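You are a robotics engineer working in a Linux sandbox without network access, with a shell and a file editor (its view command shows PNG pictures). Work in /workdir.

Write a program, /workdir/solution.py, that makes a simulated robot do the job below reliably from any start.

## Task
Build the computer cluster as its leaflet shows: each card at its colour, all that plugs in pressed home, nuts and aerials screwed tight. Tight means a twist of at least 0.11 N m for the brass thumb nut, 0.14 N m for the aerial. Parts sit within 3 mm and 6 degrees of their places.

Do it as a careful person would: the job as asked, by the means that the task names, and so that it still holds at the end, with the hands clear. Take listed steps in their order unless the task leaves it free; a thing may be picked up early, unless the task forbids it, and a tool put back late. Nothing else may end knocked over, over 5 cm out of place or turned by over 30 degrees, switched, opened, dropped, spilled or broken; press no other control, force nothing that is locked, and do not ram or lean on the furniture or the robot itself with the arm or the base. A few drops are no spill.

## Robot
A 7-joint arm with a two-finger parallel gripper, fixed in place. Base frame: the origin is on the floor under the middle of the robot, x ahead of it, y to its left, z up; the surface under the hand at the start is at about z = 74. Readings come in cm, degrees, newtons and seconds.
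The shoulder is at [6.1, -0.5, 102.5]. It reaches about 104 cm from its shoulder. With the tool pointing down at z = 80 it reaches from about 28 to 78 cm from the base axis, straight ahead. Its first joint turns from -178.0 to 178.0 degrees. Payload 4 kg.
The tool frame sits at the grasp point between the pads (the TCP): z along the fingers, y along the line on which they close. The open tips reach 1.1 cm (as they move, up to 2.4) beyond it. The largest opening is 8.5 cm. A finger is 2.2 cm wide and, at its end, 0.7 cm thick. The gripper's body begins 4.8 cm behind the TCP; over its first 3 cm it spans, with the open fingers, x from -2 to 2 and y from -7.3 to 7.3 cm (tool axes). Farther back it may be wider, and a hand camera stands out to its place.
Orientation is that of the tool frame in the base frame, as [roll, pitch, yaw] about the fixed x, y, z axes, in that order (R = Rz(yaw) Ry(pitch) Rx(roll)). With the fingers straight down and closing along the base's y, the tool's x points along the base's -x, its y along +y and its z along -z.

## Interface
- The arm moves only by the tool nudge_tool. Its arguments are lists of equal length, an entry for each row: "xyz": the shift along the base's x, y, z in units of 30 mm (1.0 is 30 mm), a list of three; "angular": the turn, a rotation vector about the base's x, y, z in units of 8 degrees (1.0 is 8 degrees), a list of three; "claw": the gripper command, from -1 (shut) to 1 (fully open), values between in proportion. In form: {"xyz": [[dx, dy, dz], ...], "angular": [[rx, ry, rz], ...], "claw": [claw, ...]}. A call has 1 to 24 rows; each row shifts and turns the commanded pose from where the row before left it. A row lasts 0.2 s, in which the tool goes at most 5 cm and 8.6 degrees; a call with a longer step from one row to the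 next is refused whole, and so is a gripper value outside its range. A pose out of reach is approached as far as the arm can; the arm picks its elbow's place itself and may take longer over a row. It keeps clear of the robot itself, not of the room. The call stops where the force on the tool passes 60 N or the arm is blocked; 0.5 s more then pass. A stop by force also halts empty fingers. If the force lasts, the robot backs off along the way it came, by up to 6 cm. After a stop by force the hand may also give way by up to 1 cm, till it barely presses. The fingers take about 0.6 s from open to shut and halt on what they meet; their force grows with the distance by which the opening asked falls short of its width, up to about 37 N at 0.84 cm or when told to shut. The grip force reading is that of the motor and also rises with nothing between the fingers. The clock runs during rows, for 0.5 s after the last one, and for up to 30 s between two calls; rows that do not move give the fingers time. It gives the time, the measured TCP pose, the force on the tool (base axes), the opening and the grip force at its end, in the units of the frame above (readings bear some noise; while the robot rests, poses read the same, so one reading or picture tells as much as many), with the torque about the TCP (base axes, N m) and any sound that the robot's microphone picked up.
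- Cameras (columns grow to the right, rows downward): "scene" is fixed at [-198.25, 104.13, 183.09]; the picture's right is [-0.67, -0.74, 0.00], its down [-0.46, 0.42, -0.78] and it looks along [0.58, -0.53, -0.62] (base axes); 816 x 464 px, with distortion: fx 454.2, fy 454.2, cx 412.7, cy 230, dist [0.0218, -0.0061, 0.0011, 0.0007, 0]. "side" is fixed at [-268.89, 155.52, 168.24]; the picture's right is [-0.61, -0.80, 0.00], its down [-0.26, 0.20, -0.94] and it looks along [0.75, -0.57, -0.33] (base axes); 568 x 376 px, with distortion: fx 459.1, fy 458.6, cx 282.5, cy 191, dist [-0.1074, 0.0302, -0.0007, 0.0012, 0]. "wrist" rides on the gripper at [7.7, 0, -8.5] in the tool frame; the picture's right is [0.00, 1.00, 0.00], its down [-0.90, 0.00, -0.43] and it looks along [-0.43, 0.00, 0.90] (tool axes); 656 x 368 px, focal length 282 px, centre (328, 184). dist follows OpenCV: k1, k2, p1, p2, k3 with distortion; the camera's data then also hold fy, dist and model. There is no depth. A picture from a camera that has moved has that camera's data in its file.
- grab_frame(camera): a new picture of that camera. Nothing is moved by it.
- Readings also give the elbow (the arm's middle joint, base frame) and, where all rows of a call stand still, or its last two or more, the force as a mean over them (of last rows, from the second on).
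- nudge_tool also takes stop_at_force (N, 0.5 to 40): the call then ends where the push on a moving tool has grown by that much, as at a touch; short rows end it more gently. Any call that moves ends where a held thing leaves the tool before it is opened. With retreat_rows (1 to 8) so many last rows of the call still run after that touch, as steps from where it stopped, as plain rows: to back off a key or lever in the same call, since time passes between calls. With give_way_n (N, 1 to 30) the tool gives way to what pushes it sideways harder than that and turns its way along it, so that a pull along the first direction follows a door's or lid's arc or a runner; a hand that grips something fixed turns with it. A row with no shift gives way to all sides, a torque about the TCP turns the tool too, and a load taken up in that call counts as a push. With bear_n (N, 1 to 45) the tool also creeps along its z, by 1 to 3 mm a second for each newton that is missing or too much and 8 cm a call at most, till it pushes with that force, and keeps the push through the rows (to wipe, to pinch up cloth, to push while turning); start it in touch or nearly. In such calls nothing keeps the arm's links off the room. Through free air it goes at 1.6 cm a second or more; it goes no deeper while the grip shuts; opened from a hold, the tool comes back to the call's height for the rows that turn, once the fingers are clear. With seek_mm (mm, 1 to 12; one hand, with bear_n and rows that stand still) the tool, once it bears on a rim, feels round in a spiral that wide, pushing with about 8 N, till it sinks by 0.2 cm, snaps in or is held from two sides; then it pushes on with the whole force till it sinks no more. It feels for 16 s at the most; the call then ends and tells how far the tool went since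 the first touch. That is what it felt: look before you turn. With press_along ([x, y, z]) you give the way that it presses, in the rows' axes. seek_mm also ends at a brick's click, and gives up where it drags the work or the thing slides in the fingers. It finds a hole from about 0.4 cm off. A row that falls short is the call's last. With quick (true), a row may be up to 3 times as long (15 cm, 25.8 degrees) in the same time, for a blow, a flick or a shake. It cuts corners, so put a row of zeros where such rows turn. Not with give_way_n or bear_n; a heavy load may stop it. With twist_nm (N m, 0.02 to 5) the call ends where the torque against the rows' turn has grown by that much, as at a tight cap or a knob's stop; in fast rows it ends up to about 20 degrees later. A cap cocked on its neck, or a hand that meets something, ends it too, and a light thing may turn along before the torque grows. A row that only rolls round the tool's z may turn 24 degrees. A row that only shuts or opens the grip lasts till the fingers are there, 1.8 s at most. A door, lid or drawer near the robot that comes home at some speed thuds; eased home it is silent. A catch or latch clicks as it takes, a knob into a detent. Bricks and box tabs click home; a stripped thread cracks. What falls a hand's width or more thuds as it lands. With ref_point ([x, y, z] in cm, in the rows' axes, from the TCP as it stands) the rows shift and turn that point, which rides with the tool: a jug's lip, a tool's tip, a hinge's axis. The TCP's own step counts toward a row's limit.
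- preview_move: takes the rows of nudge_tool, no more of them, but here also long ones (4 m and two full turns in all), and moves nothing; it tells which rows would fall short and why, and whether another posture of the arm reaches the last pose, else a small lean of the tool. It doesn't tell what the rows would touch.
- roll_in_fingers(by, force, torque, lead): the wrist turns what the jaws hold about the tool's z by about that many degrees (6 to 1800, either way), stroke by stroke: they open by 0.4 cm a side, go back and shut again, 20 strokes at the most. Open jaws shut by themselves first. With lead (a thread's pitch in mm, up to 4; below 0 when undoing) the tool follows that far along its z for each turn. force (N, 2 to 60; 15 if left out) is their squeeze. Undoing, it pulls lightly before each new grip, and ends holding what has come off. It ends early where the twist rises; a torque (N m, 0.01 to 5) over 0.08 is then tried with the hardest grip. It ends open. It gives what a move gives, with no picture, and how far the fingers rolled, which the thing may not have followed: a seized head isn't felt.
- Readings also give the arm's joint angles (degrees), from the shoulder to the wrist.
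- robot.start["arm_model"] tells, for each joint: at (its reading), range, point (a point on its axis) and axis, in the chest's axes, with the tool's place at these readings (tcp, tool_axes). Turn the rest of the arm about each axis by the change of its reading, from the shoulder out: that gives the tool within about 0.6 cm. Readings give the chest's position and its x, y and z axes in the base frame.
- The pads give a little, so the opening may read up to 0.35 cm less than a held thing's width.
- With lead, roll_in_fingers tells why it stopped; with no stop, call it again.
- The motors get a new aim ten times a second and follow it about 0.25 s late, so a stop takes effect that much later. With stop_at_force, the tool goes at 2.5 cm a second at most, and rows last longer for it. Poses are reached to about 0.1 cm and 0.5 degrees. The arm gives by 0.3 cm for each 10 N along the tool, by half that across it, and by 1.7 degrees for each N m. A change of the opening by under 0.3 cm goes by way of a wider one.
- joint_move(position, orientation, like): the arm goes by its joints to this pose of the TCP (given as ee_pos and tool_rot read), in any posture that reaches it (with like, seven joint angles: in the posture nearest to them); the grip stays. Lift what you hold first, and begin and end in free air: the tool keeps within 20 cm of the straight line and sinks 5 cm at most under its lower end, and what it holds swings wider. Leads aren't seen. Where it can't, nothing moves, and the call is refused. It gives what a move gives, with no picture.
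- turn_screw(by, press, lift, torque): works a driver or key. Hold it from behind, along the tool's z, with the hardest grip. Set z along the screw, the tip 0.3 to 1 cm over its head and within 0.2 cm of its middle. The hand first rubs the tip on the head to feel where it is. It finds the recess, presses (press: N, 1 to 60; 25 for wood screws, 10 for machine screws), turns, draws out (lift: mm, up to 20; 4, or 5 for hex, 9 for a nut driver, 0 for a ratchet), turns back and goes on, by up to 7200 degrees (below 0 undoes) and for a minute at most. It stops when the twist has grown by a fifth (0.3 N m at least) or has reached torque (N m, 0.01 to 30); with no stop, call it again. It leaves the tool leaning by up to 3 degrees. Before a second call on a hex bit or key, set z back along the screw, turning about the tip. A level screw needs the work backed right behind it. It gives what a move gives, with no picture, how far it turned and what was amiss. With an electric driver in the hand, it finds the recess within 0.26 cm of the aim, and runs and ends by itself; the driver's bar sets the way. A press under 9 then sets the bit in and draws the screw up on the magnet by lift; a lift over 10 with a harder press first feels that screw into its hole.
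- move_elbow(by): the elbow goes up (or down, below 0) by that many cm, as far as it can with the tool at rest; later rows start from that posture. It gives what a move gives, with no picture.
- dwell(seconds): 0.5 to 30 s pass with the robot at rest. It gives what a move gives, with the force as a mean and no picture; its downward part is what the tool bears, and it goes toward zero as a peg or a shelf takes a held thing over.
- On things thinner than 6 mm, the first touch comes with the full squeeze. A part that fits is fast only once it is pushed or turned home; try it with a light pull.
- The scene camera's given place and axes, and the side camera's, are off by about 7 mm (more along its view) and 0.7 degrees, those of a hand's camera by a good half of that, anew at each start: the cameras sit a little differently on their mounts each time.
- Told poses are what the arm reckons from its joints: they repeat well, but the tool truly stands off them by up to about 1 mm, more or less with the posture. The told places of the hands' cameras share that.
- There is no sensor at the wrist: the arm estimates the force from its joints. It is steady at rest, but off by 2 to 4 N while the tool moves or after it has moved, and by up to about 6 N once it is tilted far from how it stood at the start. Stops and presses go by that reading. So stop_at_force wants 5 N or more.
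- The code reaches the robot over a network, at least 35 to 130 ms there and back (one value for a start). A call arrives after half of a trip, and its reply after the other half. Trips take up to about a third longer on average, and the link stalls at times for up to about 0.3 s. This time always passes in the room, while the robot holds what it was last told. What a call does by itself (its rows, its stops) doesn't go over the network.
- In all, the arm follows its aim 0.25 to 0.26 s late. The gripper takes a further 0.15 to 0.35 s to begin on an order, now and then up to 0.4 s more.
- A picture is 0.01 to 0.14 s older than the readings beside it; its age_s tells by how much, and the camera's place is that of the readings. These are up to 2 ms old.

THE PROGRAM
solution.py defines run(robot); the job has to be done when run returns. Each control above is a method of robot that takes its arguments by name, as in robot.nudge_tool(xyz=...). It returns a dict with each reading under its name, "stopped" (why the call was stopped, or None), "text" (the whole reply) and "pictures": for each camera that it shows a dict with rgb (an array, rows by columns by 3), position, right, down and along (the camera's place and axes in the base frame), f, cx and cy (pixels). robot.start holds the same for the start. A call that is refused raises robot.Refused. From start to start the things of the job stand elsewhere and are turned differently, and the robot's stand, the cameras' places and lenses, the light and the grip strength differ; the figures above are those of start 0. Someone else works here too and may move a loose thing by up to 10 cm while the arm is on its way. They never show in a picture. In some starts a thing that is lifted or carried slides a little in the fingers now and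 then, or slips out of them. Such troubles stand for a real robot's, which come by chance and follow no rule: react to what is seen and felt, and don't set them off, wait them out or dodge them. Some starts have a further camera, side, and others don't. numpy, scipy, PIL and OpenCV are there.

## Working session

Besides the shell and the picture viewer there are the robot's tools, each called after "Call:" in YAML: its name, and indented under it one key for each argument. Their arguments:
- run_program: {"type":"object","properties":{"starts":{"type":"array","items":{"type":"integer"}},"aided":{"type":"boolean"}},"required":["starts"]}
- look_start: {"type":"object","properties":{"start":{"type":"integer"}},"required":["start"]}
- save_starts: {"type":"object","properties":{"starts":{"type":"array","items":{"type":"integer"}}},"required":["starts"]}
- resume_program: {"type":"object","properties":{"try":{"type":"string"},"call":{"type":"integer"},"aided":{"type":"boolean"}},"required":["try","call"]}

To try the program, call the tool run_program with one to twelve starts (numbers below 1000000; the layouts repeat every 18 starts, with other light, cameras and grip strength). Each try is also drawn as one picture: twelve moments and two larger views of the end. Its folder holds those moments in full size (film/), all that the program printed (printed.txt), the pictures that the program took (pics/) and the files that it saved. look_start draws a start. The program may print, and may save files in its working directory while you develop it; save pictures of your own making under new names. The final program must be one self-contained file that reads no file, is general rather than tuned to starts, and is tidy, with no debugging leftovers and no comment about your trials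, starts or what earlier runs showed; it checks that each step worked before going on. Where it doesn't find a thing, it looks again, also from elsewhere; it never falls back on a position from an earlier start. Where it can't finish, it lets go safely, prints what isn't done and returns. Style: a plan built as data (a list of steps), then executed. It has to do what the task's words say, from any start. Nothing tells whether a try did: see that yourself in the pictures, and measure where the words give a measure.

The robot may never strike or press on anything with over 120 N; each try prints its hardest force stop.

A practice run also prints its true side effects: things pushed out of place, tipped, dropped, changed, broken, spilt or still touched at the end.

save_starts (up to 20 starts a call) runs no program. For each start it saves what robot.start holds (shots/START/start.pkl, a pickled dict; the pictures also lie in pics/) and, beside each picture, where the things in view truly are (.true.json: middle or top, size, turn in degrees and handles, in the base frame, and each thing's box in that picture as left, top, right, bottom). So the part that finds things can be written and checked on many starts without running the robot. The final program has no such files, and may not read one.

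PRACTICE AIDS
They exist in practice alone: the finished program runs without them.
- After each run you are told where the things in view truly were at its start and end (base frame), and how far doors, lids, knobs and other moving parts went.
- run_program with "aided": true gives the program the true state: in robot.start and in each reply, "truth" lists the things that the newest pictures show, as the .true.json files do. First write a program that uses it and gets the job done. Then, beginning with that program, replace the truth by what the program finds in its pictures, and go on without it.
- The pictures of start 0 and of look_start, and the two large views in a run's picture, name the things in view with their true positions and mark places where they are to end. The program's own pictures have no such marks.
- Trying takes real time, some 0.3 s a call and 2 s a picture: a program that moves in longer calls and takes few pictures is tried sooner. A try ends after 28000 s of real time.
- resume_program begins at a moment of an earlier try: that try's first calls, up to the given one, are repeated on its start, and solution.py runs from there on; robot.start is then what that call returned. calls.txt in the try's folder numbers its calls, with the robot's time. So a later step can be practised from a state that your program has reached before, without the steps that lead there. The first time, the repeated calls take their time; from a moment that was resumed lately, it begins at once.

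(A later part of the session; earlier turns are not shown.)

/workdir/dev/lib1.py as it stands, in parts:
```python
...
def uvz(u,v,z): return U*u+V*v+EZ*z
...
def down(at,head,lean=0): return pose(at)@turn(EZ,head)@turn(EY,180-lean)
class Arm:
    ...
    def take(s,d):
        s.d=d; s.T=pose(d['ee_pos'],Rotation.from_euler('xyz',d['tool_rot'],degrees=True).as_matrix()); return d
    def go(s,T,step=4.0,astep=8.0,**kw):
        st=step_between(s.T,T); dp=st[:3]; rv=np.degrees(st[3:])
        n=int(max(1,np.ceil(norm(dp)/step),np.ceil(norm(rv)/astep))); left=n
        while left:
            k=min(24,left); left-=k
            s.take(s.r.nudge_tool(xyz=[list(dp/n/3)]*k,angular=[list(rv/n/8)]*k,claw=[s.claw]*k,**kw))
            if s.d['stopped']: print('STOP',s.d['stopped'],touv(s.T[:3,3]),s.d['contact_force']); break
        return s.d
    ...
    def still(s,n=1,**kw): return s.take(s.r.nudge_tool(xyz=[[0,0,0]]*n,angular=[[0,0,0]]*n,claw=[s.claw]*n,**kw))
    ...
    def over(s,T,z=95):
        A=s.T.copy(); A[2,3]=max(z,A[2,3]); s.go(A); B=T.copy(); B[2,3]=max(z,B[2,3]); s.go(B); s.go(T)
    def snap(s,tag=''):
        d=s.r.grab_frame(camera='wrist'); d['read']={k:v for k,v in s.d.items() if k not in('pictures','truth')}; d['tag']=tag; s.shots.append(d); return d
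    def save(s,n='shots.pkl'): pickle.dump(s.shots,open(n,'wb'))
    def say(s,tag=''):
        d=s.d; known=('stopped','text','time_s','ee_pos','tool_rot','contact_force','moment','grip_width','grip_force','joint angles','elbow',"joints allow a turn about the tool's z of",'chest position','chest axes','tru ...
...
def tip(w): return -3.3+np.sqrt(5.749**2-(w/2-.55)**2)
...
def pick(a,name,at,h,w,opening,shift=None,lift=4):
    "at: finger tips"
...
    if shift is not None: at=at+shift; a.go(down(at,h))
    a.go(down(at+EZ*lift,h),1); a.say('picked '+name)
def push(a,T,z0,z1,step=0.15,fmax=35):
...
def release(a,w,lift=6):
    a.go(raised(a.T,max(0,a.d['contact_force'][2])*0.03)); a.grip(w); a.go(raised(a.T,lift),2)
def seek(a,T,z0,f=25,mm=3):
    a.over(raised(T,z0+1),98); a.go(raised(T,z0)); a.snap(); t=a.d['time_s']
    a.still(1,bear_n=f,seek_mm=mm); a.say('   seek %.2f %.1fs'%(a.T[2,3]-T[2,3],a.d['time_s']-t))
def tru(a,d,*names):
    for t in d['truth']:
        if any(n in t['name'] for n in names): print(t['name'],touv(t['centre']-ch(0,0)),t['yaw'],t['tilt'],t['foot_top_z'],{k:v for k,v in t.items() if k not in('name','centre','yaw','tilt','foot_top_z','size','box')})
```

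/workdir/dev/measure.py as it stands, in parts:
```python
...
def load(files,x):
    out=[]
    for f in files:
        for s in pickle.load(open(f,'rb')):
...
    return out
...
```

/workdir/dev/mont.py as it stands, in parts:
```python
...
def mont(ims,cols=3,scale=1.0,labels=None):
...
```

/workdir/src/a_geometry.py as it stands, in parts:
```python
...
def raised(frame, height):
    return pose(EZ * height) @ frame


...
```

```bash
cd /workdir && cat src/c_vision.py && cat dev/lib1.py
```

```text
# ---------------------------------------------------------------- matching models to pictures

NOMINAL_MOUNT = pose((7.7, 0, -8.5), np.c_[[0, 1, 0], unit(np.array([-0.903, 0, -0.4296])),
                                           unit(np.array([-0.4296, 0, 0.903]))])


class View:
    """A wrist picture with the told pose of its camera and the lens's offset from that."""

    def __init__(self, picture, opening, lens):
        self.rgb = picture["rgb"]
        self.smooth = cv2.GaussianBlur(self.rgb.astype(np.float32), (0, 0), 0.6)
        self.focal = picture["f"]
        self.centre = np.array([picture["cx"], picture["cy"]]) - 0.5
        left, _, right = np.linalg.svd(np.c_[picture["right"], picture["down"], picture["along"]])
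        self.told = pose(picture["position"], left @ right)
        self.opening = opening
        self.lens = lens

    @property
    def camera(self):
        return self.told @ self.lens.offset

    def pixels(self, local):
        """Pixels of points that are given in the camera's frame."""
        return local[..., :2] / np.maximum(local[..., 2:], 0.5) * self.focal + self.centre

    def project(self, points):
        return self.pixels(apply(inverse(self.camera), points))

    def rays(self, pixels):
        return np.c_[(pixels - self.centre) / self.focal, np.ones(len(pixels))]

    def at_height(self, pixels, height):
        camera = self.camera
        rays = self.rays(np.atleast_2d(pixels)) @ camera[:3, :3].T
        return camera[:3, 3] + rays * (height - camera[2, 3]) / np.minimum(rays[:, 2:], -1e-3)

    def inside(self, pixels, margin=3):
        size = np.array(self.rgb.shape[1::-1])
        return ((pixels > margin) & (pixels < size - 1 - margin)).all(-1)

    def colours(self, pixels):
        """Colours at an array (n, m, 2) of pixels."""
        return cv2.remap(self.smooth, pixels.astype(np.float32), None, cv2.INTER_LINEAR,
                         borderMode=cv2.BORDER_REPLICATE)


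class Tracer:
    """Casts a view's rays at bodies, which are (shape, pose) pairs."""

    def __init__(self, view, bodies):
        self.view = view
        to_camera = inverse(view.camera)
        self.up = to_camera[:3, 2]
        self.planes = np.vstack([s.planes @ inverse(to_camera @ at) for s, at in bodies])
        corners = np.vstack([apply(to_camera @ at, s.corners) for s, at in bodies])
        pixels = view.pixels(corners)
        self.low, self.high = pixels.min(1), pixels.max(1)
        self.high[corners[..., 2].max(1) < 0.5] = -np.inf
        self.paints = np.vstack([s.paints for s, _ in bodies] + [BACKGROUND])

    def cast(self, pixels):
        """Depth, solid (-1 for none) and face normal at which each pixel's ray ends."""
        depth = np.full(len(pixels), np.inf)
        solid = np.full(len(pixels), -1)
        normal = np.tile(self.up, (len(pixels), 1))
        x, y = pixels[:, :1], pixels[:, 1:]
        ray, near = np.nonzero((x > self.low[:, 0]) & (x < self.high[:, 0])
                               & (y > self.low[:, 1]) & (y < self.high[:, 1]))
        planes = self.planes[near]
        slope = np.einsum("nfk,nk->nf", planes[..., :3], self.view.rays(pixels)[ray])
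        reach = -planes[..., 3] / np.where(slope == 0, 1e-12, slope)
        entries = np.where(slope < 0, reach, -np.inf)
        entry = entries.max(1)
        hits = np.flatnonzero((entry > 0) & (entry < np.where(slope >= 0, reach, np.inf).min(1)))
        hits = hits[np.argsort(-entry[hits])]
        depth[ray[hits]], solid[ray[hits]] = entry[hits], near[hits]
        normal[ray[hits]] = planes[hits, entries[hits].argmax(1), :3]
        return depth, solid, normal

    def shades(self, pixels):
        """Expected colour, how sure that colour is, and the solid at each pixel."""
        _, solid, normal = self.cast(pixels)
        light = 0.5 + 0.5 * np.clip(normal @ self.up, -0.3, 1)
        return self.paints[solid, :3] * light[:, None], self.paints[solid, 3], solid


class Outline:
    """Points on those edges of a shape that a view should show, with the contrast expected."""

    def __init__(self, view, shape, at, others, spacing=4.0):
        self.view = view
        local = inverse(view.camera) @ at
        ends = apply(local, shape.edges)
        facing = np.einsum("efk,ek->ef", shape.edge_normals @ local[:3, :3].T, ends[:, 0]) < 0
        shown = facing.any(1) & ~(shape.outline_only & facing.all(1)) & (ends[..., 2].min(1) > 1)
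        run = np.diff(view.pixels(ends), axis=1)[:, 0]
        length = norm(run, axis=1)
        counts = np.minimum(np.where(shown & (length > 1.5), np.ceil(length / spacing), 0), 150)
        counts = counts.astype(int)
        edge = np.repeat(np.arange(len(counts)), counts)
        share = (np.arange(len(edge)) - (np.cumsum(counts) - counts)[edge] + 0.5) / counts[edge]
        points = shape.edges[edge, 0] + share[:, None] * (shape.edges[edge, 1] - shape.edges[edge, 0])
        across = unit(run[edge, ::-1] * [1, -1])
        seen = apply(local, points)
        pixels = view.pixels(seen)
        tracer = Tracer(view, [(shape, at)] + others)
        probes = pixels + np.array([-2.5, -0.8, 0.8, 2.5])[:, None, None] * across
        colour, sure, solid = (a.reshape((4, len(edge)) + a.shape[1:])
                               for a in tracer.shades(probes.reshape(-1, 2)))
        contrasts = np.diff(colour, axis=0)
        size, contrast = norm(contrasts[1], axis=1), unit(contrasts[1])
        rival = np.maximum((contrasts[0] * contrast).sum(1), (contrasts[2] * contrast).sum(1))
        keep = (view.inside(pixels) & (tracer.cast(pixels)[0] > seen[:, 2] - 0.04)
                & (solid[1:3] == shape.edge_solid[edge]).any(0) & (sure.min(0) >= 0)
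                & (size > 15) & (rival < 0.7 * size))
        self.edge, self.share = edge[keep], share[keep]
        self.points, self.across, self.contrast = points[keep], across[keep], contrast[keep]
        self.sure = (sure[1:3].min(0) * np.clip(size / 60 - 0.5, 0, 1))[keep]
        self.weight = np.clip(size / 80, 0.2, 1)[keep]

    def strength(self, at, reach):
        """How much like the expected edge the picture is, across each point: and the pixels."""
        pixels = self.view.project(apply(at, self.points))
        steps = np.arange(-reach - 1, reach + 1.1, 0.5)
        line = pixels[:, None] + steps[:, None] * self.across[:, None]
        along = self.across[:, None, ::-1] * [-1, 1]
        profile = sum(self.view.colours(line + k * along) for k in (-1.2, 0, 1.2)) / 3
        slope = profile[:, 2:] - profile[:, :-2]
        size = norm(slope, axis=2)
        agreement = np.einsum("nsk,nk->ns", slope, self.contrast) / (size + 1e-6)
        sure = self.sure[:, None]
        return size * (1 - sure + sure * np.clip(0.4 + 1.5 * agreement, 0, 1)), pixels

    def match(self, at, reach):
        """Offset (pixels) from each point to the likeliest edge within reach, and its weight."""
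        if not len(self.points):
            return np.zeros(0), np.zeros(0)
        strength, _ = self.strength(at, reach)
        left, middle, right = strength[:, :-2], strength[:, 1:-1], strength[:, 2:]
        steps = np.arange(middle.shape[1]) * 0.5 - reach
        clarity = np.where((middle >= left) & (middle > right) & (middle > 5), middle / (middle + 15), 0)
        best = (clarity * np.exp(-(steps / reach) ** 2)).argmax(1)
        left, middle, right, clarity = (a[np.arange(len(best)), best] for a in (left, middle, right, clarity))
        fine = 0.25 * (right - left) / np.maximum(2 * middle - left - right, 1e-6)
        return steps[best] + np.clip(fine, -0.25, 0.25), clarity * self.weight

    def gradient(self, at):
        """The points in the base frame, and how each one's offset grows as it moves."""
        camera = self.view.camera
        points = apply(at, self.points)
        local = apply(inverse(camera), points)
        slope = np.c_[self.across, -(self.across * local[:, :2]).sum(1) / local[:, 2]]
        return points, (slope * self.view.focal / local[:, 2:]) @ camera[:3, :3].T
import pickle,time,sys
exec(open('/workdir/src/a_geometry.py').read())
U=np.array([1,-1,0])/2**.5; V=np.array([1,1,0])/2**.5
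def uvz(u,v,z): return U*u+V*v+EZ*z
def touv(p): return np.round([p@U,p@V,p[2]],2)
def down(at,head,lean=0): return pose(at)@turn(EZ,head)@turn(EY,180-lean)
class Arm:
    def __init__(s,robot):
        s.r=robot; s.take(robot.start); s.claw=1.0; s.shots=[]
    def take(s,d):
        s.d=d; s.T=pose(d['ee_pos'],Rotation.from_euler('xyz',d['tool_rot'],degrees=True).as_matrix()); return d
    def go(s,T,step=4.0,astep=8.0,**kw):
        st=step_between(s.T,T); dp=st[:3]; rv=np.degrees(st[3:])
        n=int(max(1,np.ceil(norm(dp)/step),np.ceil(norm(rv)/astep))); left=n
        while left:
            k=min(24,left); left-=k
            s.take(s.r.nudge_tool(xyz=[list(dp/n/3)]*k,angular=[list(rv/n/8)]*k,claw=[s.claw]*k,**kw))
            if s.d['stopped']: print('STOP',s.d['stopped'],touv(s.T[:3,3]),s.d['contact_force']); break
        return s.d
    def fine(s,T,n=4,gain=1.0,tol=0.03):
        out=[]
        for k in range(n+1):
            st=step_between(s.T,T); out.append('%.2f/%.2f/%.1f'%(norm(st[:2]),st[2],np.degrees(norm(st[3:]))))
            if norm(st[:2])<tol or k==n: break
            s.go(moved(s.T,st*gain))
        print('  fine',*out)
    def still(s,n=1,**kw): return s.take(s.r.nudge_tool(xyz=[[0,0,0]]*n,angular=[[0,0,0]]*n,claw=[s.claw]*n,**kw))
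    def grip(s,w):
        s.claw=float(np.clip(w/4.25-1,-1,1)); s.still()
    def over(s,T,z=95):
        A=s.T.copy(); A[2,3]=max(z,A[2,3]); s.go(A); B=T.copy(); B[2,3]=max(z,B[2,3]); s.go(B); s.go(T)
    def snap(s,tag=''):
        d=s.r.grab_frame(camera='wrist'); d['read']={k:v for k,v in s.d.items() if k not in('pictures','truth')}; d['tag']=tag; s.shots.append(d); return d
    def save(s,n='shots.pkl'): pickle.dump(s.shots,open(n,'wb'))
    def say(s,tag=''):
        d=s.d; known=('stopped','text','time_s','ee_pos','tool_rot','contact_force','moment','grip_width','grip_force','joint angles','elbow',"joints allow a turn about the tool's z of",'chest position','chest axes','truth','pictures')
        print(tag,d['time_s'],touv(s.T[:3,3]),'F',d['contact_force'],'M',d['moment'],'w',d['grip_width'],d['stopped'],{k:v for k,v in d.items() if k not in known and not k.startswith('stopped')})
    def view(s,target,h,dist,lean=0,off=0.25,z=88):
        T=down((0,0,0),h,lean); al=T[:3,:3]@unit(np.array([-0.43+off,0,0.9]))
        T[:3,3]=target-al*dist-T[:3,:3]@np.array([7.7,0,-8.5]); s.over(T,z); return s.snap()
def tip(w): return -3.3+np.sqrt(5.749**2-(w/2-.55)**2)
def ch(x,y,z=0): return uvz(-4+x,52.84+y,74+z)
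def pick(a,name,at,h,w,opening,shift=None,lift=4):
    "at: finger tips"
    at=at+EZ*tip(w); a.over(down(at+EZ*4,h),98); a.grip(opening); a.go(down(at+EZ*2.5,h),2); a.go(down(at,h),1); a.grip(0)
    if shift is not None: at=at+shift; a.go(down(at,h))
    a.go(down(at+EZ*lift,h),1); a.say('picked '+name)
def push(a,T,z0,z1,step=0.15,fmax=35):
    "stepwise descent log"
    a.go(raised(T,z0)); out=[]
    print('   hover err',np.round(step_between(T,a.T)[:2],2))
    for k in range(int((z0-z1)/step)):
        a.take(a.r.nudge_tool(xyz=[[0,0,-step/3]],angular=[[0,0,0]],claw=[a.claw])); f=a.d['contact_force']
        out.append('%.2f:%.0f'%(a.T[2,3]-T[2,3],f[2])+('!'+str(a.d.get('sound',a.d.get('heard'))) if 'click' in a.d['text'] else ''))
        if 'click' in a.d['text']: txt=[l for l in a.d['text'].split('\n') if 'click' in l]; print(txt)
        if f[2]>fmax or a.d['stopped']: break
    print('   ',*out); a.say('   end')
def release(a,w,lift=6):
    a.go(raised(a.T,max(0,a.d['contact_force'][2])*0.03)); a.grip(w); a.go(raised(a.T,lift),2)
def seek(a,T,z0,f=25,mm=3):
    a.over(raised(T,z0+1),98); a.go(raised(T,z0)); a.snap(); t=a.d['time_s']
    a.still(1,bear_n=f,seek_mm=mm); a.say('   seek %.2f %.1fs'%(a.T[2,3]-T[2,3],a.d['time_s']-t))
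def tru(a,d,*names):
    for t in d['truth']:
        if any(n in t['name'] for n in names): print(t['name'],touv(t['centre']-ch(0,0)),t['yaw'],t['tilt'],t['foot_top_z'],{k:v for k,v in t.items() if k not in('name','centre','yaw','tilt','foot_top_z','size','box')})
```

```bash
cd /workdir && cat dev/measure.py && cat dev/m_chassis.py && cat dev/m_parts.py && cat dev/mont.py
```

```text
import pickle,sys,types
exec(open('/workdir/src/a_geometry.py').read())
BACKGROUND=(120,140,145,0.6)
exec(open('/workdir/src/c_vision.py').read())
from mont import mont
CREAM=(230,225,205,1); BOARD=(50,50,50,1); BLACK=(25,25,25,1); SILVER=(225,225,225,0.4); BRASS=(215,165,40,0.7); WHITE=(240,238,230,1)
RED=(200,50,50,1);YELLOW=(230,185,50,1);GREEN=(50,150,85,1);BLUE=(50,100,190,1); ORANGE=(240,125,50,1); TEAL=(50,170,160,1); PURPLE=(100,50,160,1); STEEL=(170,175,180,0.2); DARK=(70,70,72,1)
U=np.array([1,-1,0])/2**.5; V=np.array([1,1,0])/2**.5
def uvz(u,v,z): return U*u+V*v+EZ*z
def load(files,x):
    out=[]
    for f in files:
        for s in pickle.load(open(f,'rb')):
            lens=types.SimpleNamespace(offset=moved(np.eye(4),x[:6])); out.append(View(s['pictures']['wrist'],8.5,lens))
    return out
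MASK=(0,0,0,-1)
HAND=Shape([box(2.8,3.6,-6,1.3,MASK,0,s*5.85) for s in(-1,1)]+[box(4.4,15,-9,-3.0,MASK)])
def hand(v): return (HAND,v.told@inverse(NOMINAL_MOUNT))
def draw(v,outs,scale=3,pad=12,flip=True,reach=2):
    px=[v.project(apply(at,o.points)) for o,at in outs]; allp=np.vstack(px)
    if not len(allp): return np.zeros((10,10,3),np.uint8)
    lo=np.maximum(allp.min(0)-pad,0).astype(int); hi=(allp.max(0)+pad).astype(int)
    im=cv2.resize(v.rgb[lo[1]:hi[1],lo[0]:hi[0],::-1],None,fx=scale,fy=scale,interpolation=cv2.INTER_CUBIC)
    im=(255*(im/255.)**0.75).astype(np.uint8)
    for (o,at),p in zip(outs,px):
        off,w=o.match(at,reach)
        for q,a,b in zip(p,off,w):
            cv2.circle(im,tuple(np.round(((q-lo+.5)*scale-.5)*16).astype(int).tolist()),16,(0,255,0) if b>0 and abs(a)<.7 else (255,0,255),-1,cv2.LINE_AA,4)
    return np.ascontiguousarray(im[::-1,::-1]) if flip else im
def fit_params(build,par,views,free=None,others=lambda v:[],reaches=(5,4,3,2,2,1.5,1.5),view_sd=(0.03,0.0005),mount=False,sd=0.3,quiet=False):
    "build(par)->list of (shape,at)"
    free=free or list(par); n=len(free); nv=len(views)
    for v in views:
        if not hasattr(v,'d'): v.d=np.zeros(6); v.told0=v.told.copy()
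    for reach in reaches:
        B=build(par); dB=[]
        for k in free:
            b=build({**par,k:par[k]+1e-3}); dB.append([(apply(a2,s2.edges)-apply(a,s.edges))/1e-3 for (s,a),(s2,a2) in zip(B,b)])
        N=n+6+6*nv; H=np.zeros((N,N)); g=np.zeros(N); R=[]
        for j,v in enumerate(views):
            for bi,(s,at) in enumerate(B):
                o=Outline(v,s,at,[hand(v)]+others(v)+B[:bi]+B[bi+1:],3)
                if not len(o.points): continue
                off,w=o.match(at,reach); P,G=o.gradient(at); R.append(off[w>0])
                w=w/(1+(off/(0.25*reach))**2)/0.6**2
                Jp=np.array([((d[bi][o.edge,0]*(1-o.share[:,None])+d[bi][o.edge,1]*o.share[:,None])*G).sum(1) for d in dB]).T
                c=v.camera; Jv=-np.c_[G,np.cross(P-c[:3,3],G)]
                Jm=np.c_[Jv[:,:3]@v.told[:3,:3],Jv[:,3:]@v.told[:3,:3]]
                J=np.c_[Jp,Jm,Jv]; idx=np.r_[np.arange(n+6),n+6+6*j+np.arange(6)]
                H[np.ix_(idx,idx)]+=J.T@(J*w[:,None]); g[idx]+=J.T@(w*off)
        pv=1/np.repeat(view_sd,3)**2
        H+=np.diag(np.r_[np.full(n,1/sd**2),np.full(6,1 if mount else 1e14),np.tile(pv,nv)])
        g[n+6:]-=np.concatenate([v.d*pv for v in views])
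        x=np.linalg.solve(H,g); S=np.sqrt(np.diag(np.linalg.inv(H)))
        for i,k in enumerate(free): par[k]+=x[i]
        for j,v in enumerate(views):
            v.d+=x[n+6+6*j:][:6]; v.told=moved(v.told0,v.d); v.lens.offset=moved(v.lens.offset,x[n:n+6])
    if not quiet: print('med',np.median(abs(np.concatenate(R))).round(3),' '.join('%s=%.3f(%d)'%(k,par[k],S[i]*1000) for i,k in enumerate(free)))
    return par
def show(build,par,views,out,cols=3,scale=3,others=lambda v:[]):
    B=build(par)
    cv2.imwrite(out,mont([draw(v,[(Outline(v,s,at,[hand(v)]+others(v)+B[:i]+B[i+1:],3),at) for i,(s,at) in enumerate(B)],scale) for v in views],cols))
from measure import *
import time
Vs=load(['/workdir/runs/004_start11/shots.pkl','/workdir/runs/003_start11/shots.pkl'],np.load('x11.npy'))
par=dict(u=-4,v=53,yaw=-45,pw=30.4,pd=18.4,ph=0.6,bw=29.8,bd=17.8,bh=0.8,pitch=3.2,ly=-4.4,lw=2.2,ld=0.9,
 ry0=-3.5,ry1=3.3,rw=0.95,rd=0.4,rh=6.0,px=7.8,py=-1.5,pD=1.1,pH=9.5,sD=0.45,sH=11.0,jx=13.4,jy=7.4,jD=1.1,jH=2.6,jsD=0.45,jsH=3.6,
 fx=-10.1,fw=2.1,fd=6.1,fh=2.8,fy=0,dx=-13.3,dw=0.9,dd=6.1,dh=2.8,dy=0,wall=0.3,s1=10.4,s2=13.4,sw=0.9,sd=5.5,sh=3.2,sy=0,
 mx=-5.2,my=-7,mw=2.7,md=0.7,mh=1.7,nx=5.2,ny=-7,nw=1.5,nd=0.9,mwall=0.3)
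def build(p):
    p=types.SimpleNamespace(**p); b=p.bh
    S=[box(p.pw,p.pd,0,p.ph,SILVER),box(p.bw,p.bd,p.ph,b,BOARD)]
    for k,c in enumerate((RED,YELLOW,GREEN,BLUE)):
        x=(k-1.5)*p.pitch
        S+=[box(p.lw,p.ld,b,b+.01,c,x,p.ly)]
        for y,s in ((p.ry0,1),(p.ry1,-1)):
            S+=[box(p.rw,p.rd,b,p.rh,CREAM,x,y),box(p.rw,0.35,b,p.rh-.3,CREAM,x,y+s*(p.rd/2+.175))]
    for s in(-1,1):
        S+=[rod(p.pD,b,p.pH,BRASS,s*p.px,p.py,6),rod(p.sD,p.pH,p.sH,SILVER,s*p.px,p.py),rod(p.jD,b,p.jH,BRASS,s*p.jx,p.jy,6),rod(p.jsD,p.jH,p.jsH,SILVER,s*p.jx,p.jy)]
    S+=pocket(p.fw,p.fd,p.wall,b,p.fh,CREAM,p.fx,p.fy)+pocket(p.dw,p.dd,p.wall,b,p.dh,CREAM,p.dx,p.dy)
    for x in(p.s1,p.s2): S+=pocket(p.sw,p.sd,p.wall,b,p.sh,CREAM,x,p.sy)
    S+=pocket(p.mw,p.md,p.mwall,b,p.mh,CREAM,p.mx,p.my)+pocket(p.nw,p.nd,p.mwall,b,p.mh,CREAM,p.nx,p.ny)
    return [(Shape(S),pose(uvz(p.u,p.v,74))@turn(EZ,p.yaw))]
if __name__=='__main__':
    t=time.time()
    vs=Vs[:21]+Vs[56:62]
    fit_params(build,par,vs,mount=True,reaches=(5,4,4,3,3,2,2,2,1.5,1.5)); print(time.time()-t)
    print(np.round(step_between(np.eye(4),vs[0].lens.offset),4)); np.save('x11b.npy',step_between(np.eye(4),vs[0].lens.offset))
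    print(np.round(np.std([v.d for v in vs],0),4))
    for v in vs[::3]: print(np.round(apply(v.told@inverse(v.told0),uvz(-4,53,76))-uvz(-4,53,76),3))
    show(build,par,[Vs[57],Vs[12]],'../v/a.png',1,3)
    pickle.dump(par,open('par_chassis.pkl','wb'))
from measure import *
x=np.load('x11b.npy')
Vs=load(['/workdir/runs/004_start11/shots.pkl','/workdir/runs/003_start11/shots.pkl'],x); L=load(['/workdir/runs/005_start11/shots.pkl'],x)
NS=lambda p:types.SimpleNamespace(**p)
def at(u,v,z=0,yaw=-45): return pose(uvz(u,v,74+z))@turn(EZ,yaw)
ims=[]
def job(name,build,par,vs,showv,free=None,scale=3,**kw):
    print(name); fit_params(build,par,vs,free,reaches=(6,5,4,3,3,2,2,1.5,1.5),**kw); B=build(par)
    for v in showv: ims.append(draw(v,[(Outline(v,s,a,[hand(v)]+B[:i]+B[i+1:],3),a) for i,(s,a) in enumerate(B)],scale))
def cards(p):
    p=NS(p); R=[box(p.pw,p.pd,0,p.ph,CREAM,p.px,p.py)]; B=[]
    for k,c in enumerate((YELLOW,BLUE,RED,GREEN)):
        X=(k-1.5)*p.pitch; R+=pocket(p.sw,p.sd,p.wall,p.ph,p.sh,CREAM,X,0)
        S=[box(p.cw,p.cd,p.c0,p.c1,c,0,p.cy),box(p.hw,p.hd,p.c1,p.c1+.002,BLACK,p.hx,p.hy),box(.16,p.bd,0.7,p.c0,c)]
        B.append((Shape(S),at(p.u,p.v)@pose((X,0,0.42))@turn(EY,getattr(p,'t%d'%k))))
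    return B+[(Shape(R),at(p.u,p.v))]
job('cards',cards,dict(u=-30.6,v=59.4,pw=15,pd=8.6,ph=.4,px=0,py=0,pitch=3.6,sw=.3,sd=6.5,wall=.3,sh=1.6,cw=1.6,cd=5.6,c0=6.5,c1=8.3,cy=0,hw=.4,hd=1,hx=0,hy=1.6,bd=6.4,t0=3,t1=3,t2=3,t3=3),Vs[21:27]+[Vs[63],Vs[56],Vs[14],Vs[6],L[26]],[Vs[24],Vs[63]])
def sticks(p):
    p=NS(p); R=[box(p.pw,p.pd,0,p.ph,CREAM,p.px,p.py)]; B=[]
    for k in range(4):
        X=(k-1.5)*p.pitch; R+=pocket(p.sw,p.sd,.3,p.ph,p.sh,CREAM,X,0)
        B.append((Shape([box(p.cw,p.cd,p.c0,p.c1,WHITE)]),at(p.u,p.v)@pose((X,0,0.5))))
    return B+[(Shape(R),at(p.u,p.v))]
job('sticks',sticks,dict(u=-30.5,v=39.9,pw=14,pd=2.8,ph=.4,px=0,py=0,pitch=3.4,sw=.35,sd=.9,sh=1.1,cw=.8,cd=1.6,c0=.65,c1=3.4),Vs[27:31]+[Vs[62],Vs[25],Vs[21],Vs[61]],[Vs[62]])
def drives(p):
    p=NS(p); R=[box(p.pw,p.pd,0,p.ph,CREAM,p.px,p.py)]; B=[]
    for k in range(3):
        X=(k-1)*p.pitch; R+=pocket(p.sw,p.sd+.6*(k==2),.3,p.ph,p.sh,CREAM,X,0)
        B.append((Shape([box(p.fw,p.fd,0,p.f1,ORANGE) if k==2 else box(p.cw,p.cd,0,p.c1,STEEL)]),at(p.u,p.v)@pose((X,0,0.4))))
    return B+[(Shape(R),at(p.u,p.v))]
job('drives',drives,dict(u=21.3,v=61.4,pw=14.6,pd=8.4,ph=.4,px=1.2,py=0,pitch=4,sw=.9,sd=5.5,sh=1.6,cw=.8,cd=5.4,c1=7.8,fw=.8,fd=6,f1=7),Vs[31:37]+[Vs[64],Vs[65],Vs[38],Vs[39],Vs[58]],[Vs[64]])
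def aer(p):
    p=NS(p); R=[box(p.pw,p.pd,0,p.ph,CREAM,p.px,p.py)]; B=[]
    for k in (-.5,.5):
        B.append((Shape([rod(p.d0,0,2.5,BLACK),rod(p.d0,2.5,p.h,BLACK,top_diameter=p.d1)]),at(p.u,p.v)@pose((k*p.pitch,0,0.4))))
    return B+[(Shape(R),at(p.u,p.v))]
job('aer',aer,dict(u=27,v=50.9,pw=7.4,pd=3.2,ph=.4,px=0,py=0,pitch=4,d0=1.3,d1=.75,h=8.9),Vs[33:40]+[Vs[64],Vs[65]],[Vs[65]])
def mrack(p):
    p=NS(p); R=[box(p.pw,p.pd,0,p.ph,CREAM)]+pocket(p.w1,p.d1,.3,p.ph,p.h,CREAM,p.x1)+pocket(p.w2,p.d2,.3,p.ph,p.h,CREAM,p.x2)
    return [(Shape(R),at(p.u,p.v))]
a=Vs[37].at_height(np.array([[656-(468-328)*2,368-(1190-1104)*2],[656-(560-328)*2,368-(1166-1104)*2]]),74.4); print(a@U,a@V)
job('mrack',mrack,dict(u=(a@U).mean(),v=(a@V).mean(),pw=abs(np.diff(a@U))[0],pd=4.6,ph=.4,w1=2.7,d1=.7,w2=1.5,d2=.9,h=1.2,x1=-4,x2=4),Vs[33:40]+[Vs[44],Vs[45],Vs[59]],[Vs[37]])
def fan(p):
    p=NS(p); return [(Shape([box(p.w,p.d,0,p.h,DARK)]),at(p.u,p.v,0,p.yaw))]
job('fan',fan,dict(u=-9.2,v=67.35,yaw=-87,w=2,d=6,h=6),[Vs[k] for k in (1,5,7,15,17,18,47,48,56)],[Vs[47]])
def power(p):
    p=NS(p); return [(Shape([box(p.w,p.d,p.z0,p.z1,PURPLE),box(p.fw,p.fd,p.z1,p.z2,SILVER)]),at(p.u,p.v,0,p.yaw))]
job('power',power,dict(u=1.8,v=67.35,yaw=-67,w=5.2,d=2.6,z0=.75,z1=2.7,fw=4.9,fd=2.4,z2=3.35),[Vs[k] for k in (1,2,5,8,17,19,20,47,48,49,64)],[Vs[48]])
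def radio(p):
    p=NS(p); return [(Shape([box(p.w,p.d,p.z0,p.z1,TEAL),box(p.fw,p.fd,p.z1,p.z1+.01,SILVER)]),at(p.u,p.v,0,p.yaw))]
job('radio',radio,dict(u=18.4,v=30.6,yaw=-111,w=3.8,d=2.4,z0=.75,z1=2.55,fw=2.4,fd=1.4),Vs[38:46],[Vs[45]])
def bar(p):
    p=NS(p); return [(Shape([box(p.w,p.d,0,p.z1,SILVER)]+[rod(p.D,p.z1,p.z1+.002,DARK,s*p.hx) for s in(-1,1)]),at(p.u,p.v,0,p.yaw))]
job('bar',bar,dict(u=-39.5,v=47.8,yaw=115,w=17.4,d=1.5,z1=.8,D=.6,hx=7.8),Vs[21:31]+Vs[61:64]+[L[27],L[28],L[31]],[L[31]])
def nut(p):
    p=NS(p); return [(Shape([rod(p.w,0,p.z1,BRASS),rod(p.D,p.z1,p.z1+.002,DARK)]),at(p.u,p.v,0))]
a=L[2].at_height(np.array([322.,73]),75.3)[0]
job('nut',nut,dict(u=a@U,v=a@V,w=2.15,z1=1.3,D=.6),L[2:5]+Vs[59:62],[L[3]])
ims=[cv2.resize(i,None,fx=min(1,520/i.shape[1],400/i.shape[0]),fy=min(1,520/i.shape[1],400/i.shape[0]),interpolation=cv2.INTER_AREA) for i in ims]
cv2.imwrite('../v/a.png',mont(ims,3))
import sys,cv2,numpy as np,glob
def mont(ims,cols=3,scale=1.0,labels=None):
    ims=[cv2.resize(i,None,fx=scale,fy=scale,interpolation=cv2.INTER_CUBIC if scale>1 else cv2.INTER_AREA) for i in ims]
    h=max(i.shape[0] for i in ims); w=max(i.shape[1] for i in ims)
    rows=(len(ims)+cols-1)//cols
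    out=np.zeros((rows*h,min(cols,len(ims))*w,3),np.uint8)
    for k,i in enumerate(ims):
        if i.ndim==2: i=cv2.cvtColor(i,cv2.COLOR_GRAY2BGR)
        y,x=k//cols*h,k%cols*w
        out[y:y+i.shape[0],x:x+i.shape[1]]=i
        if labels: cv2.putText(out,str(labels[k]),(x+3,y+14),0,0.5,(0,255,255),1)
    return out
if __name__=='__main__':
    out,cols,scale=sys.argv[1],int(sys.argv[2]),float(sys.argv[3])
    fs=sys.argv[4:]
    cv2.imwrite(out,mont([cv2.imread(f) for f in fs],cols,scale,[f.split('/')[-1][:-4] for f in fs]))
```

```bash
cd /workdir && rm -f v/a.png && python - <<'E'
import pickle,sys,cv2,numpy as np
sys.path.insert(0,'dev')
from mont import mont
S=pickle.load(open('runs/003_start11/shots.pkl','rb'))
for i,s in enumerate(S): print(i,s['read']['ee_pos'],s['read']['tool_rot'])
cv2.imwrite('v/a.png',mont([S[i]['pictures']['wrist']['rgb'][...,::-1] for i in (0,2,4,6,8,10)],2,1,(0,2,4,6,8,10)))
E
python - <<'E'
import pickle,json
d=pickle.load(open('/workdir/shots/0/start.pkl','rb'))
print({k:v for k,v in d.items() if k not in('pictures','text')})
print({k:v for k,v in d['pictures']['wrist'].items() if k!='rgb'})
E
```

```text
{'stopped': None, 'time_s': 0.0, 'ee_pos': [34.29, 15.43, 113.12], 'tool_rot': [180.0, 0.0, -179.9], 'contact_force': [0.0, 0.0, 0.0], 'moment': [0.0, 0.0, 0.0], 'grip_width': 8.52, 'grip_force': 0.0, 'joint angles': [14.7, 1.5, -14.1, 89.4, 0.4, 89.2, 151.3], 'elbow': [7.1, -0.3, 144.48], 'chest position': [0.0, 0.01, 102.47], 'chest axes': [[1.0, 0.0, 0.0], [0.0, 1.0, 0.0], [0.0, 0.0, 1.0]], 'arm_model': {'at': [14.65, 1.54, -14.12, 89.37, 0.36, 89.15, 151.28], 'range': [[-175.0, 175.0], [-126.0, 126.0], [-175.0, 175.0], [2.0, 145.0], [-175.0, 175.0], [-117.0, 117.0], [-175.0, 175.0]], 'point': [[6.0, 0.0, -12.84], [6.14, -0.52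, 0.0], [6.84, -0.99, 21.03], [7.08, -0.29, 42.07], [25.04, 10.3, 41.76], [34.32, 15.41, 41.6], [34.3, 15.43, 24.85]], 'axis': [[0.0, 0.0, 1.0], [-0.253, 0.9675, 0.0], [-0.026, -0.0068, -0.9996], [-0.4813, 0.8765, 0.0065], [-0.8764, -0.4813, 0.015], [-0.4814, 0.8765, 0.0002], [0.0003, -0.0001, 1.0]], 'slides': [False, False, False, False, False, False, False], 'tcp': [34.3, 15.43, 10.65], 'tool_axes': [[-1.0, -0.001, 0.0003], [-0.001, 1.0, 0.0001], [-0.0003, 0.0001, -1.0]]}}
{'position': array([ 26.69,  15.35, 121.6 ]), 'right': array([-0.0022,  1.    , -0.0015]), 'down': array([0.9031, 0.0027, 0.4294]), 'along': array([ 4.294e-01, -4.000e-04, -9.031e-01]), 'f': 282.2, 'cx': 328.0, 'cy': 184.0, 'age_s': 0.082}Traceback (most recent call last):
  File "<stdin>", line 5, in <module>
KeyError: 'read'
```

View /workdir/v/a.png

```text
The path /workdir/v/a.png does not exist. Please provide a valid path.
```

```bash
cd /workdir && rm -f v/a.png && python - <<'E'
import pickle,sys,cv2,numpy as np
sys.path.insert(0,'dev')
from mont import mont
S=pickle.load(open('runs/003_start11/shots.pkl','rb'))
for i,s in enumerate(S): p=s['pictures']['wrist']; print(i,np.round(p['position'],1),np.round(p['along'],2))
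cv2.imwrite('v/a.png',mont([S[i]['pictures']['wrist']['rgb'][::-1,::-1,::-1] for i in (0,2,10,13,16,18)],2,1,(0,2,10,13,16,18)))
print(S[10]['truth'])
E
```

```text
0 [ 19.9  25.6 120.4] [ 0.3  0.3 -0.9]
1 [34.1 49.8 89.5] [ 0.54  0.54 -0.64]
2 [41.9 42.1 89.4] [ 0.54  0.55 -0.64]
3 [48.2 35.7 89.4] [ 0.54  0.55 -0.64]
4 [37.7 53.3 95.5] [ 0.54  0.55 -0.64]
5 [45.5 45.5 95.5] [ 0.54  0.55 -0.64]
6 [51.8 39.3 95.5] [ 0.54  0.55 -0.64]
7 [ 40.3  56.3 101.4] [ 0.54  0.54 -0.64]
8 [ 48.2  48.4 101.4] [ 0.54  0.55 -0.64]
9 [ 54.6  42.1 101.5] [ 0.54  0.55 -0.64]
10 [22.7 41.2 97.5] [ 0.3   0.31 -0.9 ]
11 [29.  34.9 97.6] [ 0.3   0.31 -0.9 ]
12 [35.4 28.5 97.5] [ 0.3   0.31 -0.9 ]
13 [30.4 23.6 97.5] [ 0.3   0.31 -0.9 ]
14 [24.1 29.9 97.5] [ 0.3   0.31 -0.9 ]
15 [17.7 36.3 97.5] [ 0.3   0.31 -0.9 ]
16 [ 0.8 43.3 89.5] [ 0.3   0.31 -0.9 ]
17 [15.  57.5 94.5] [ 0.3   0.31 -0.9 ]
18 [51.7 20.7 95.5] [ 0.3   0.31 -0.9 ]
19 [48.1 11.5 95.6] [ 0.3   0.31 -0.9 ]
[{'name': 'cluster chassis', 'centre': [34.6, 40.3, 79.6], 'size': [30.4, 18.4, 11.2], 'yaw': -45.0, 'tilt': 0, 'foot_top_z': [74.0, 85.2]}, {'name': 'dust filter', 'centre': [61.4, 25.6, 77.9], 'size': [0.8, 6.0, 7.0], 'yaw': -45.0, 'tilt': 0, 'foot_top_z': [74.4, 81.4]}, {'name': 'cluster fan', 'centre': [41.2, 54.2, 77.0], 'size': [2.0, 6.0, 6.0], 'yaw': -87.0, 'tilt': 0, 'foot_top_z': [74.0, 80.0]}, {'name': 'locking bar', 'centre': [6.0, 61.8, 74.4], 'size': [17.4, 1.5, 0.8], 'yaw': 115.0, 'tilt': 0, 'foot_top_z': [74.0, 74.8]}, {'name': 'red computer card', 'centre': [21.9, 62.2, 78.6], 'size': [1.7, 6.4, 8.3], 'yaw': -45.0, 'tilt': 3, 'foot_top_z': [74.4, 82.8]}, {'name': 'boot stick', 'centre': [3.1, 53.5, 76.2], 'size': [0.8, 1.6, 3.4], 'yaw': -45.0, 'tilt': 0, 'foot_top_z': [74.5, 77.9]}, {'name': 'yellow computer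 card', 'centre': [16.8, 67.3, 78.6], 'size': [1.7, 6.4, 8.3], 'yaw': -45.0, 'tilt': 3, 'foot_top_z': [74.4, 82.8]}, {'name': 'boot stick', 'centre': [5.5, 51.1, 76.2], 'size': [0.8, 1.6, 3.4], 'yaw': -45.0, 'tilt': 0, 'foot_top_z': [74.5, 77.9]}, {'name': 'green computer card', 'centre': [24.5, 59.7, 78.6], 'size': [1.7, 6.4, 8.3], 'yaw': -45.0, 'tilt': 3, 'foot_top_z': [74.4, 82.8]}, {'name': 'boot stick', 'centre': [7.9, 48.6, 76.2], 'size': [0.8, 1.6, 3.4], 'yaw': -45.0, 'tilt': 0, 'foot_top_z': [74.5, 77.9]}, {'name': 'blue computer card', 'centre': [19.4, 64.8, 78.6], 'size': [1.7, 6.4, 8.3], 'yaw': -45.0, 'tilt': 3, 'foot_top_z': [74.4, 82.8]}, {'name': 'boot stick', 'centre': [10.3, 46.2, 76.2], 'size': [0.8, 1.6, 3.4], 'yaw': -45.0, 'tilt': 0, 'foot_top_z': [74.5, 77.9]}, {'name': 'storage drive', 'centre': [55.7, 31.3, 78.3], 'size': [0.8, 5.4, 7.8], 'yaw': -45.0, 'tilt': 0, 'foot_top_z': [74.4, 82.2]}, {'name': 'storage drive', 'centre': [58.5, 28.4, 78.3], 'size': [0.8, 5.4, 7.8], 'yaw': -45.0, 'tilt': 0, 'foot_top_z': [74.4, 82.2]}, {'name': 'power module', 'centre': [49.0, 46.4, 75.7], 'size': [5.2, 2.6, 3.4], 'yaw': -67.0, 'tilt': 0, 'foot_top_z': [74.0, 77.3]}, {'name': 'aerial', 'centre': [53.7, 18.4, 78.9], 'size': [1.3, 1.3, 9.0], 'yaw': -45.0, 'tilt': 0, 'foot_top_z': [74.4, 83.4]}]
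```

View /workdir/v/a.png

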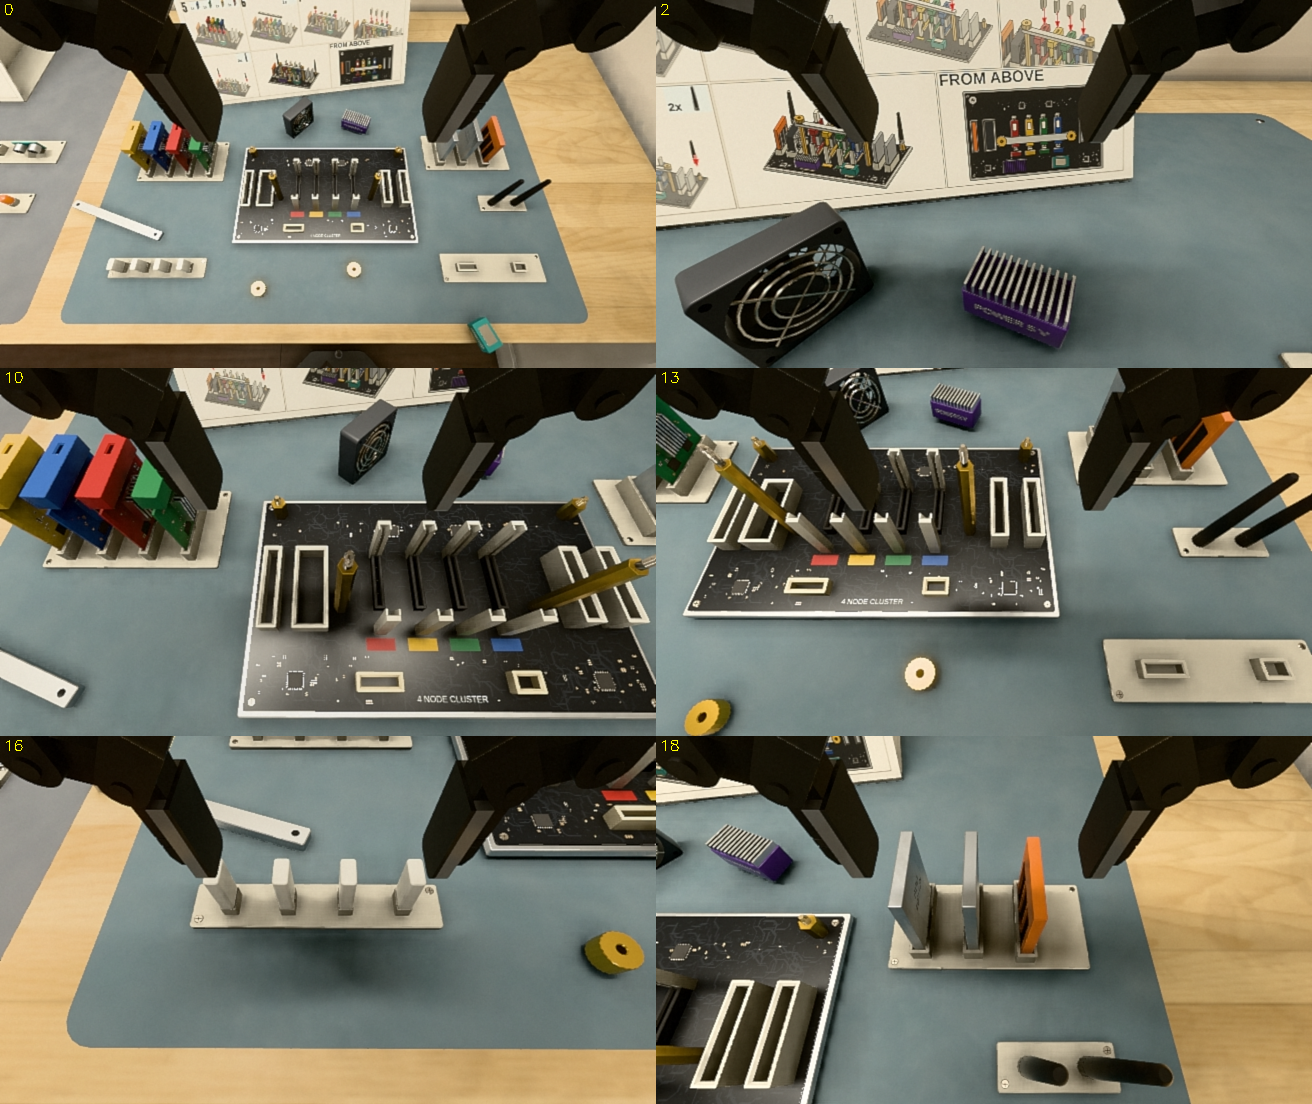

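```bash
cd /workdir && cat solution.py && tail -5 runs/008_start11/calls.txt | cut -c1-200 && tail -20 runs/008_start11/printed.txt | cut -c1-300
```

```text
exec(open('/workdir/dev/lib1.py').read())
def ch(x,y,z=0): return uvz(-3.92+x,52.69+y,74+z)
def run(robot):
    a=Arm(robot); a.claw=-.5
    pick(a,'bar',uvz(-39.415,47.81,74.1),-64.7,1.5,3); T=down(ch(0,-1.4,9.6+.1+tip(1.5)),-45); seek(a,T,2.0,10); release(a,2.5,3); tru(a,a.snap(),'bar','chas')
    pick(a,'nut',uvz(0.447,39.488,74.3),-135,2.2,3.6); T=down(ch(7.8,-1.4,10.4+.3+tip(2.2)),-135); seek(a,T,1.2,8); tru(a,a.snap(),'nut')
    for k in range(8):
        a.take(robot.roll_in_fingers(by=360,torque=0.16,lead=1.0)); a.say('roll %.2f'%(a.T[2,3]-T[2,3])); tru(a,a.snap(),'nut')
        if k==0: print(a.d['text'])
        if a.d['stopped']: break
    a.claw=0; a.still(); a.go(raised(a.T,4)); tru(a,a.snap(),'nut','chas')
    a.save()
392 674.5 s roll_in_fingers
393 674.5 s grab_frame
394 675.7 s nudge_tool
395 676.6 s nudge_tool
396 676.7 s grab_frame
ee_pos: [39.04, 33.57, 87.62]
tool_rot: [-179.4, 1.1, -134.8]
contact_force: [-0.1, 0.0, 0.5]
mean force: [-0.43, 0.41, 0.31]
moment: [0.04, 0.05, 0.17]
grip_width: 3.21
grip_force: 0.1
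joint angles: [73.4, 36.6, 43.3, 98.4, -29.1, 55.6, -154.3]
elbow: [13.91, 24.21, 136.0]
chest position: [0.02, 0.01, 102.49]
chest axes: [[1.0, 0.0, 0.0], [0.0, 1.0, 0.0], [0.0, 0.0, 1.0]]
fingers rolled: 360.0
strokes: 3
roll 0.47 528.9 [ 3.89 51.38 87.59] F [-0.3, 0.8, -0.5] M [-0.13, -0.01, -0.02] w 3.21 None {'mean force': [-0.4, 0.35, 0.19], 'fingers rolled': 360.0, 'strokes': 3}
roll 0.44 560.3 [ 3.86 51.45 87.56] F [-0.7, 0.3, 0.2] M [0.01, -0.05, 0.06] w 3.21 None {'mean force': [-0.59, -0.06, 0.62], 'fingers rolled': 360.0, 'strokes': 3}
roll 0.39 591.7 [ 3.86 51.35 87.51] F [-1.2, 0.9, -0.4] M [-0.19, -0.21, -0.01] w 3.21 None {'mean force': [-0.97, 0.73, -0.45], 'fingers rolled': 360.0, 'strokes': 3}
roll 0.39 622.8 [ 3.88 51.37 87.51] F [0.1, 0.8, 0.2] M [-0.03, 0.06, 0.14] w 3.21 None {'mean force': [-0.28, 0.17, 0.19], 'fingers rolled': 360.0, 'strokes': 3}
roll 0.37 654.3 [ 3.88 51.34 87.49] F [-0.8, 0.8, 1.2] M [-0.06, -0.11, 0.06] w 3.21 None {'mean force': [-0.68, 0.29, 1.2], 'fingers rolled': 360.0, 'strokes': 3}
roll 0.41 674.5 [ 3.87 51.31 87.53] F [0.2, 0.2, 0.1] M [-0.04, 0.01, 0.02] w 3.21 the twist at the wrist rose to the torque asked for {'mean force': [0.2, 0.43, 0.75], 'fingers rolled': 2.0, 'strokes': 2}
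cluster chassis [0.03 0.13 5.6 ] -45.0 0 [74.0, 85.2] {}
```

```bash
cd /workdir && cat > solution.py <<'E'
exec(open('/workdir/dev/lib1.py').read())
def ch(x,y,z=0): return uvz(-3.92+x,52.69+y,74+z)
def run(robot):
    a=Arm(robot); a.claw=0
    pick(a,'nut',uvz(-14.07,36.75,74.3),-135,2.2,3.6); T=down(ch(-7.8,-1.4,10.4+.3+tip(2.2)),-135); seek(a,T,1.2,8); tru(a,a.snap(),'nut')
    for k in range(3):
        a.take(robot.roll_in_fingers(by=1800,torque=0.16,lead=0.8)); a.say('roll %.2f'%(a.T[2,3]-T[2,3])); print(a.d['joint angles'],a.d['tool_rot']); tru(a,a.snap(),'nut')
        if a.d['stopped'] and 'twist' in a.d['stopped']: break
    a.claw=0; a.still(); a.go(raised(a.T,4)); tru(a,a.snap(),'nut','chas')
    for k in range(4):
        pick(a,'stick',uvz(-30.53+(k-1.5)*3.4,39.84,74.5+2.0),-135,0.8,2.4); a.snap()
        T=down(ch((k-1.5)*3.2,1.4,9.55-0.65+2.0+tip(0.8)),-135)
        if k<2:
            a.over(raised(T,2),98); a.snap(); push(a,T,1.2,-1.0,0.1,25)
        else: seek(a,T,1.2,20)
        tru(a,a.snap(),'stick'); release(a,2.2,3); tru(a,a.snap(),'stick')
    a.save()
E
```

```text
(no output)
```

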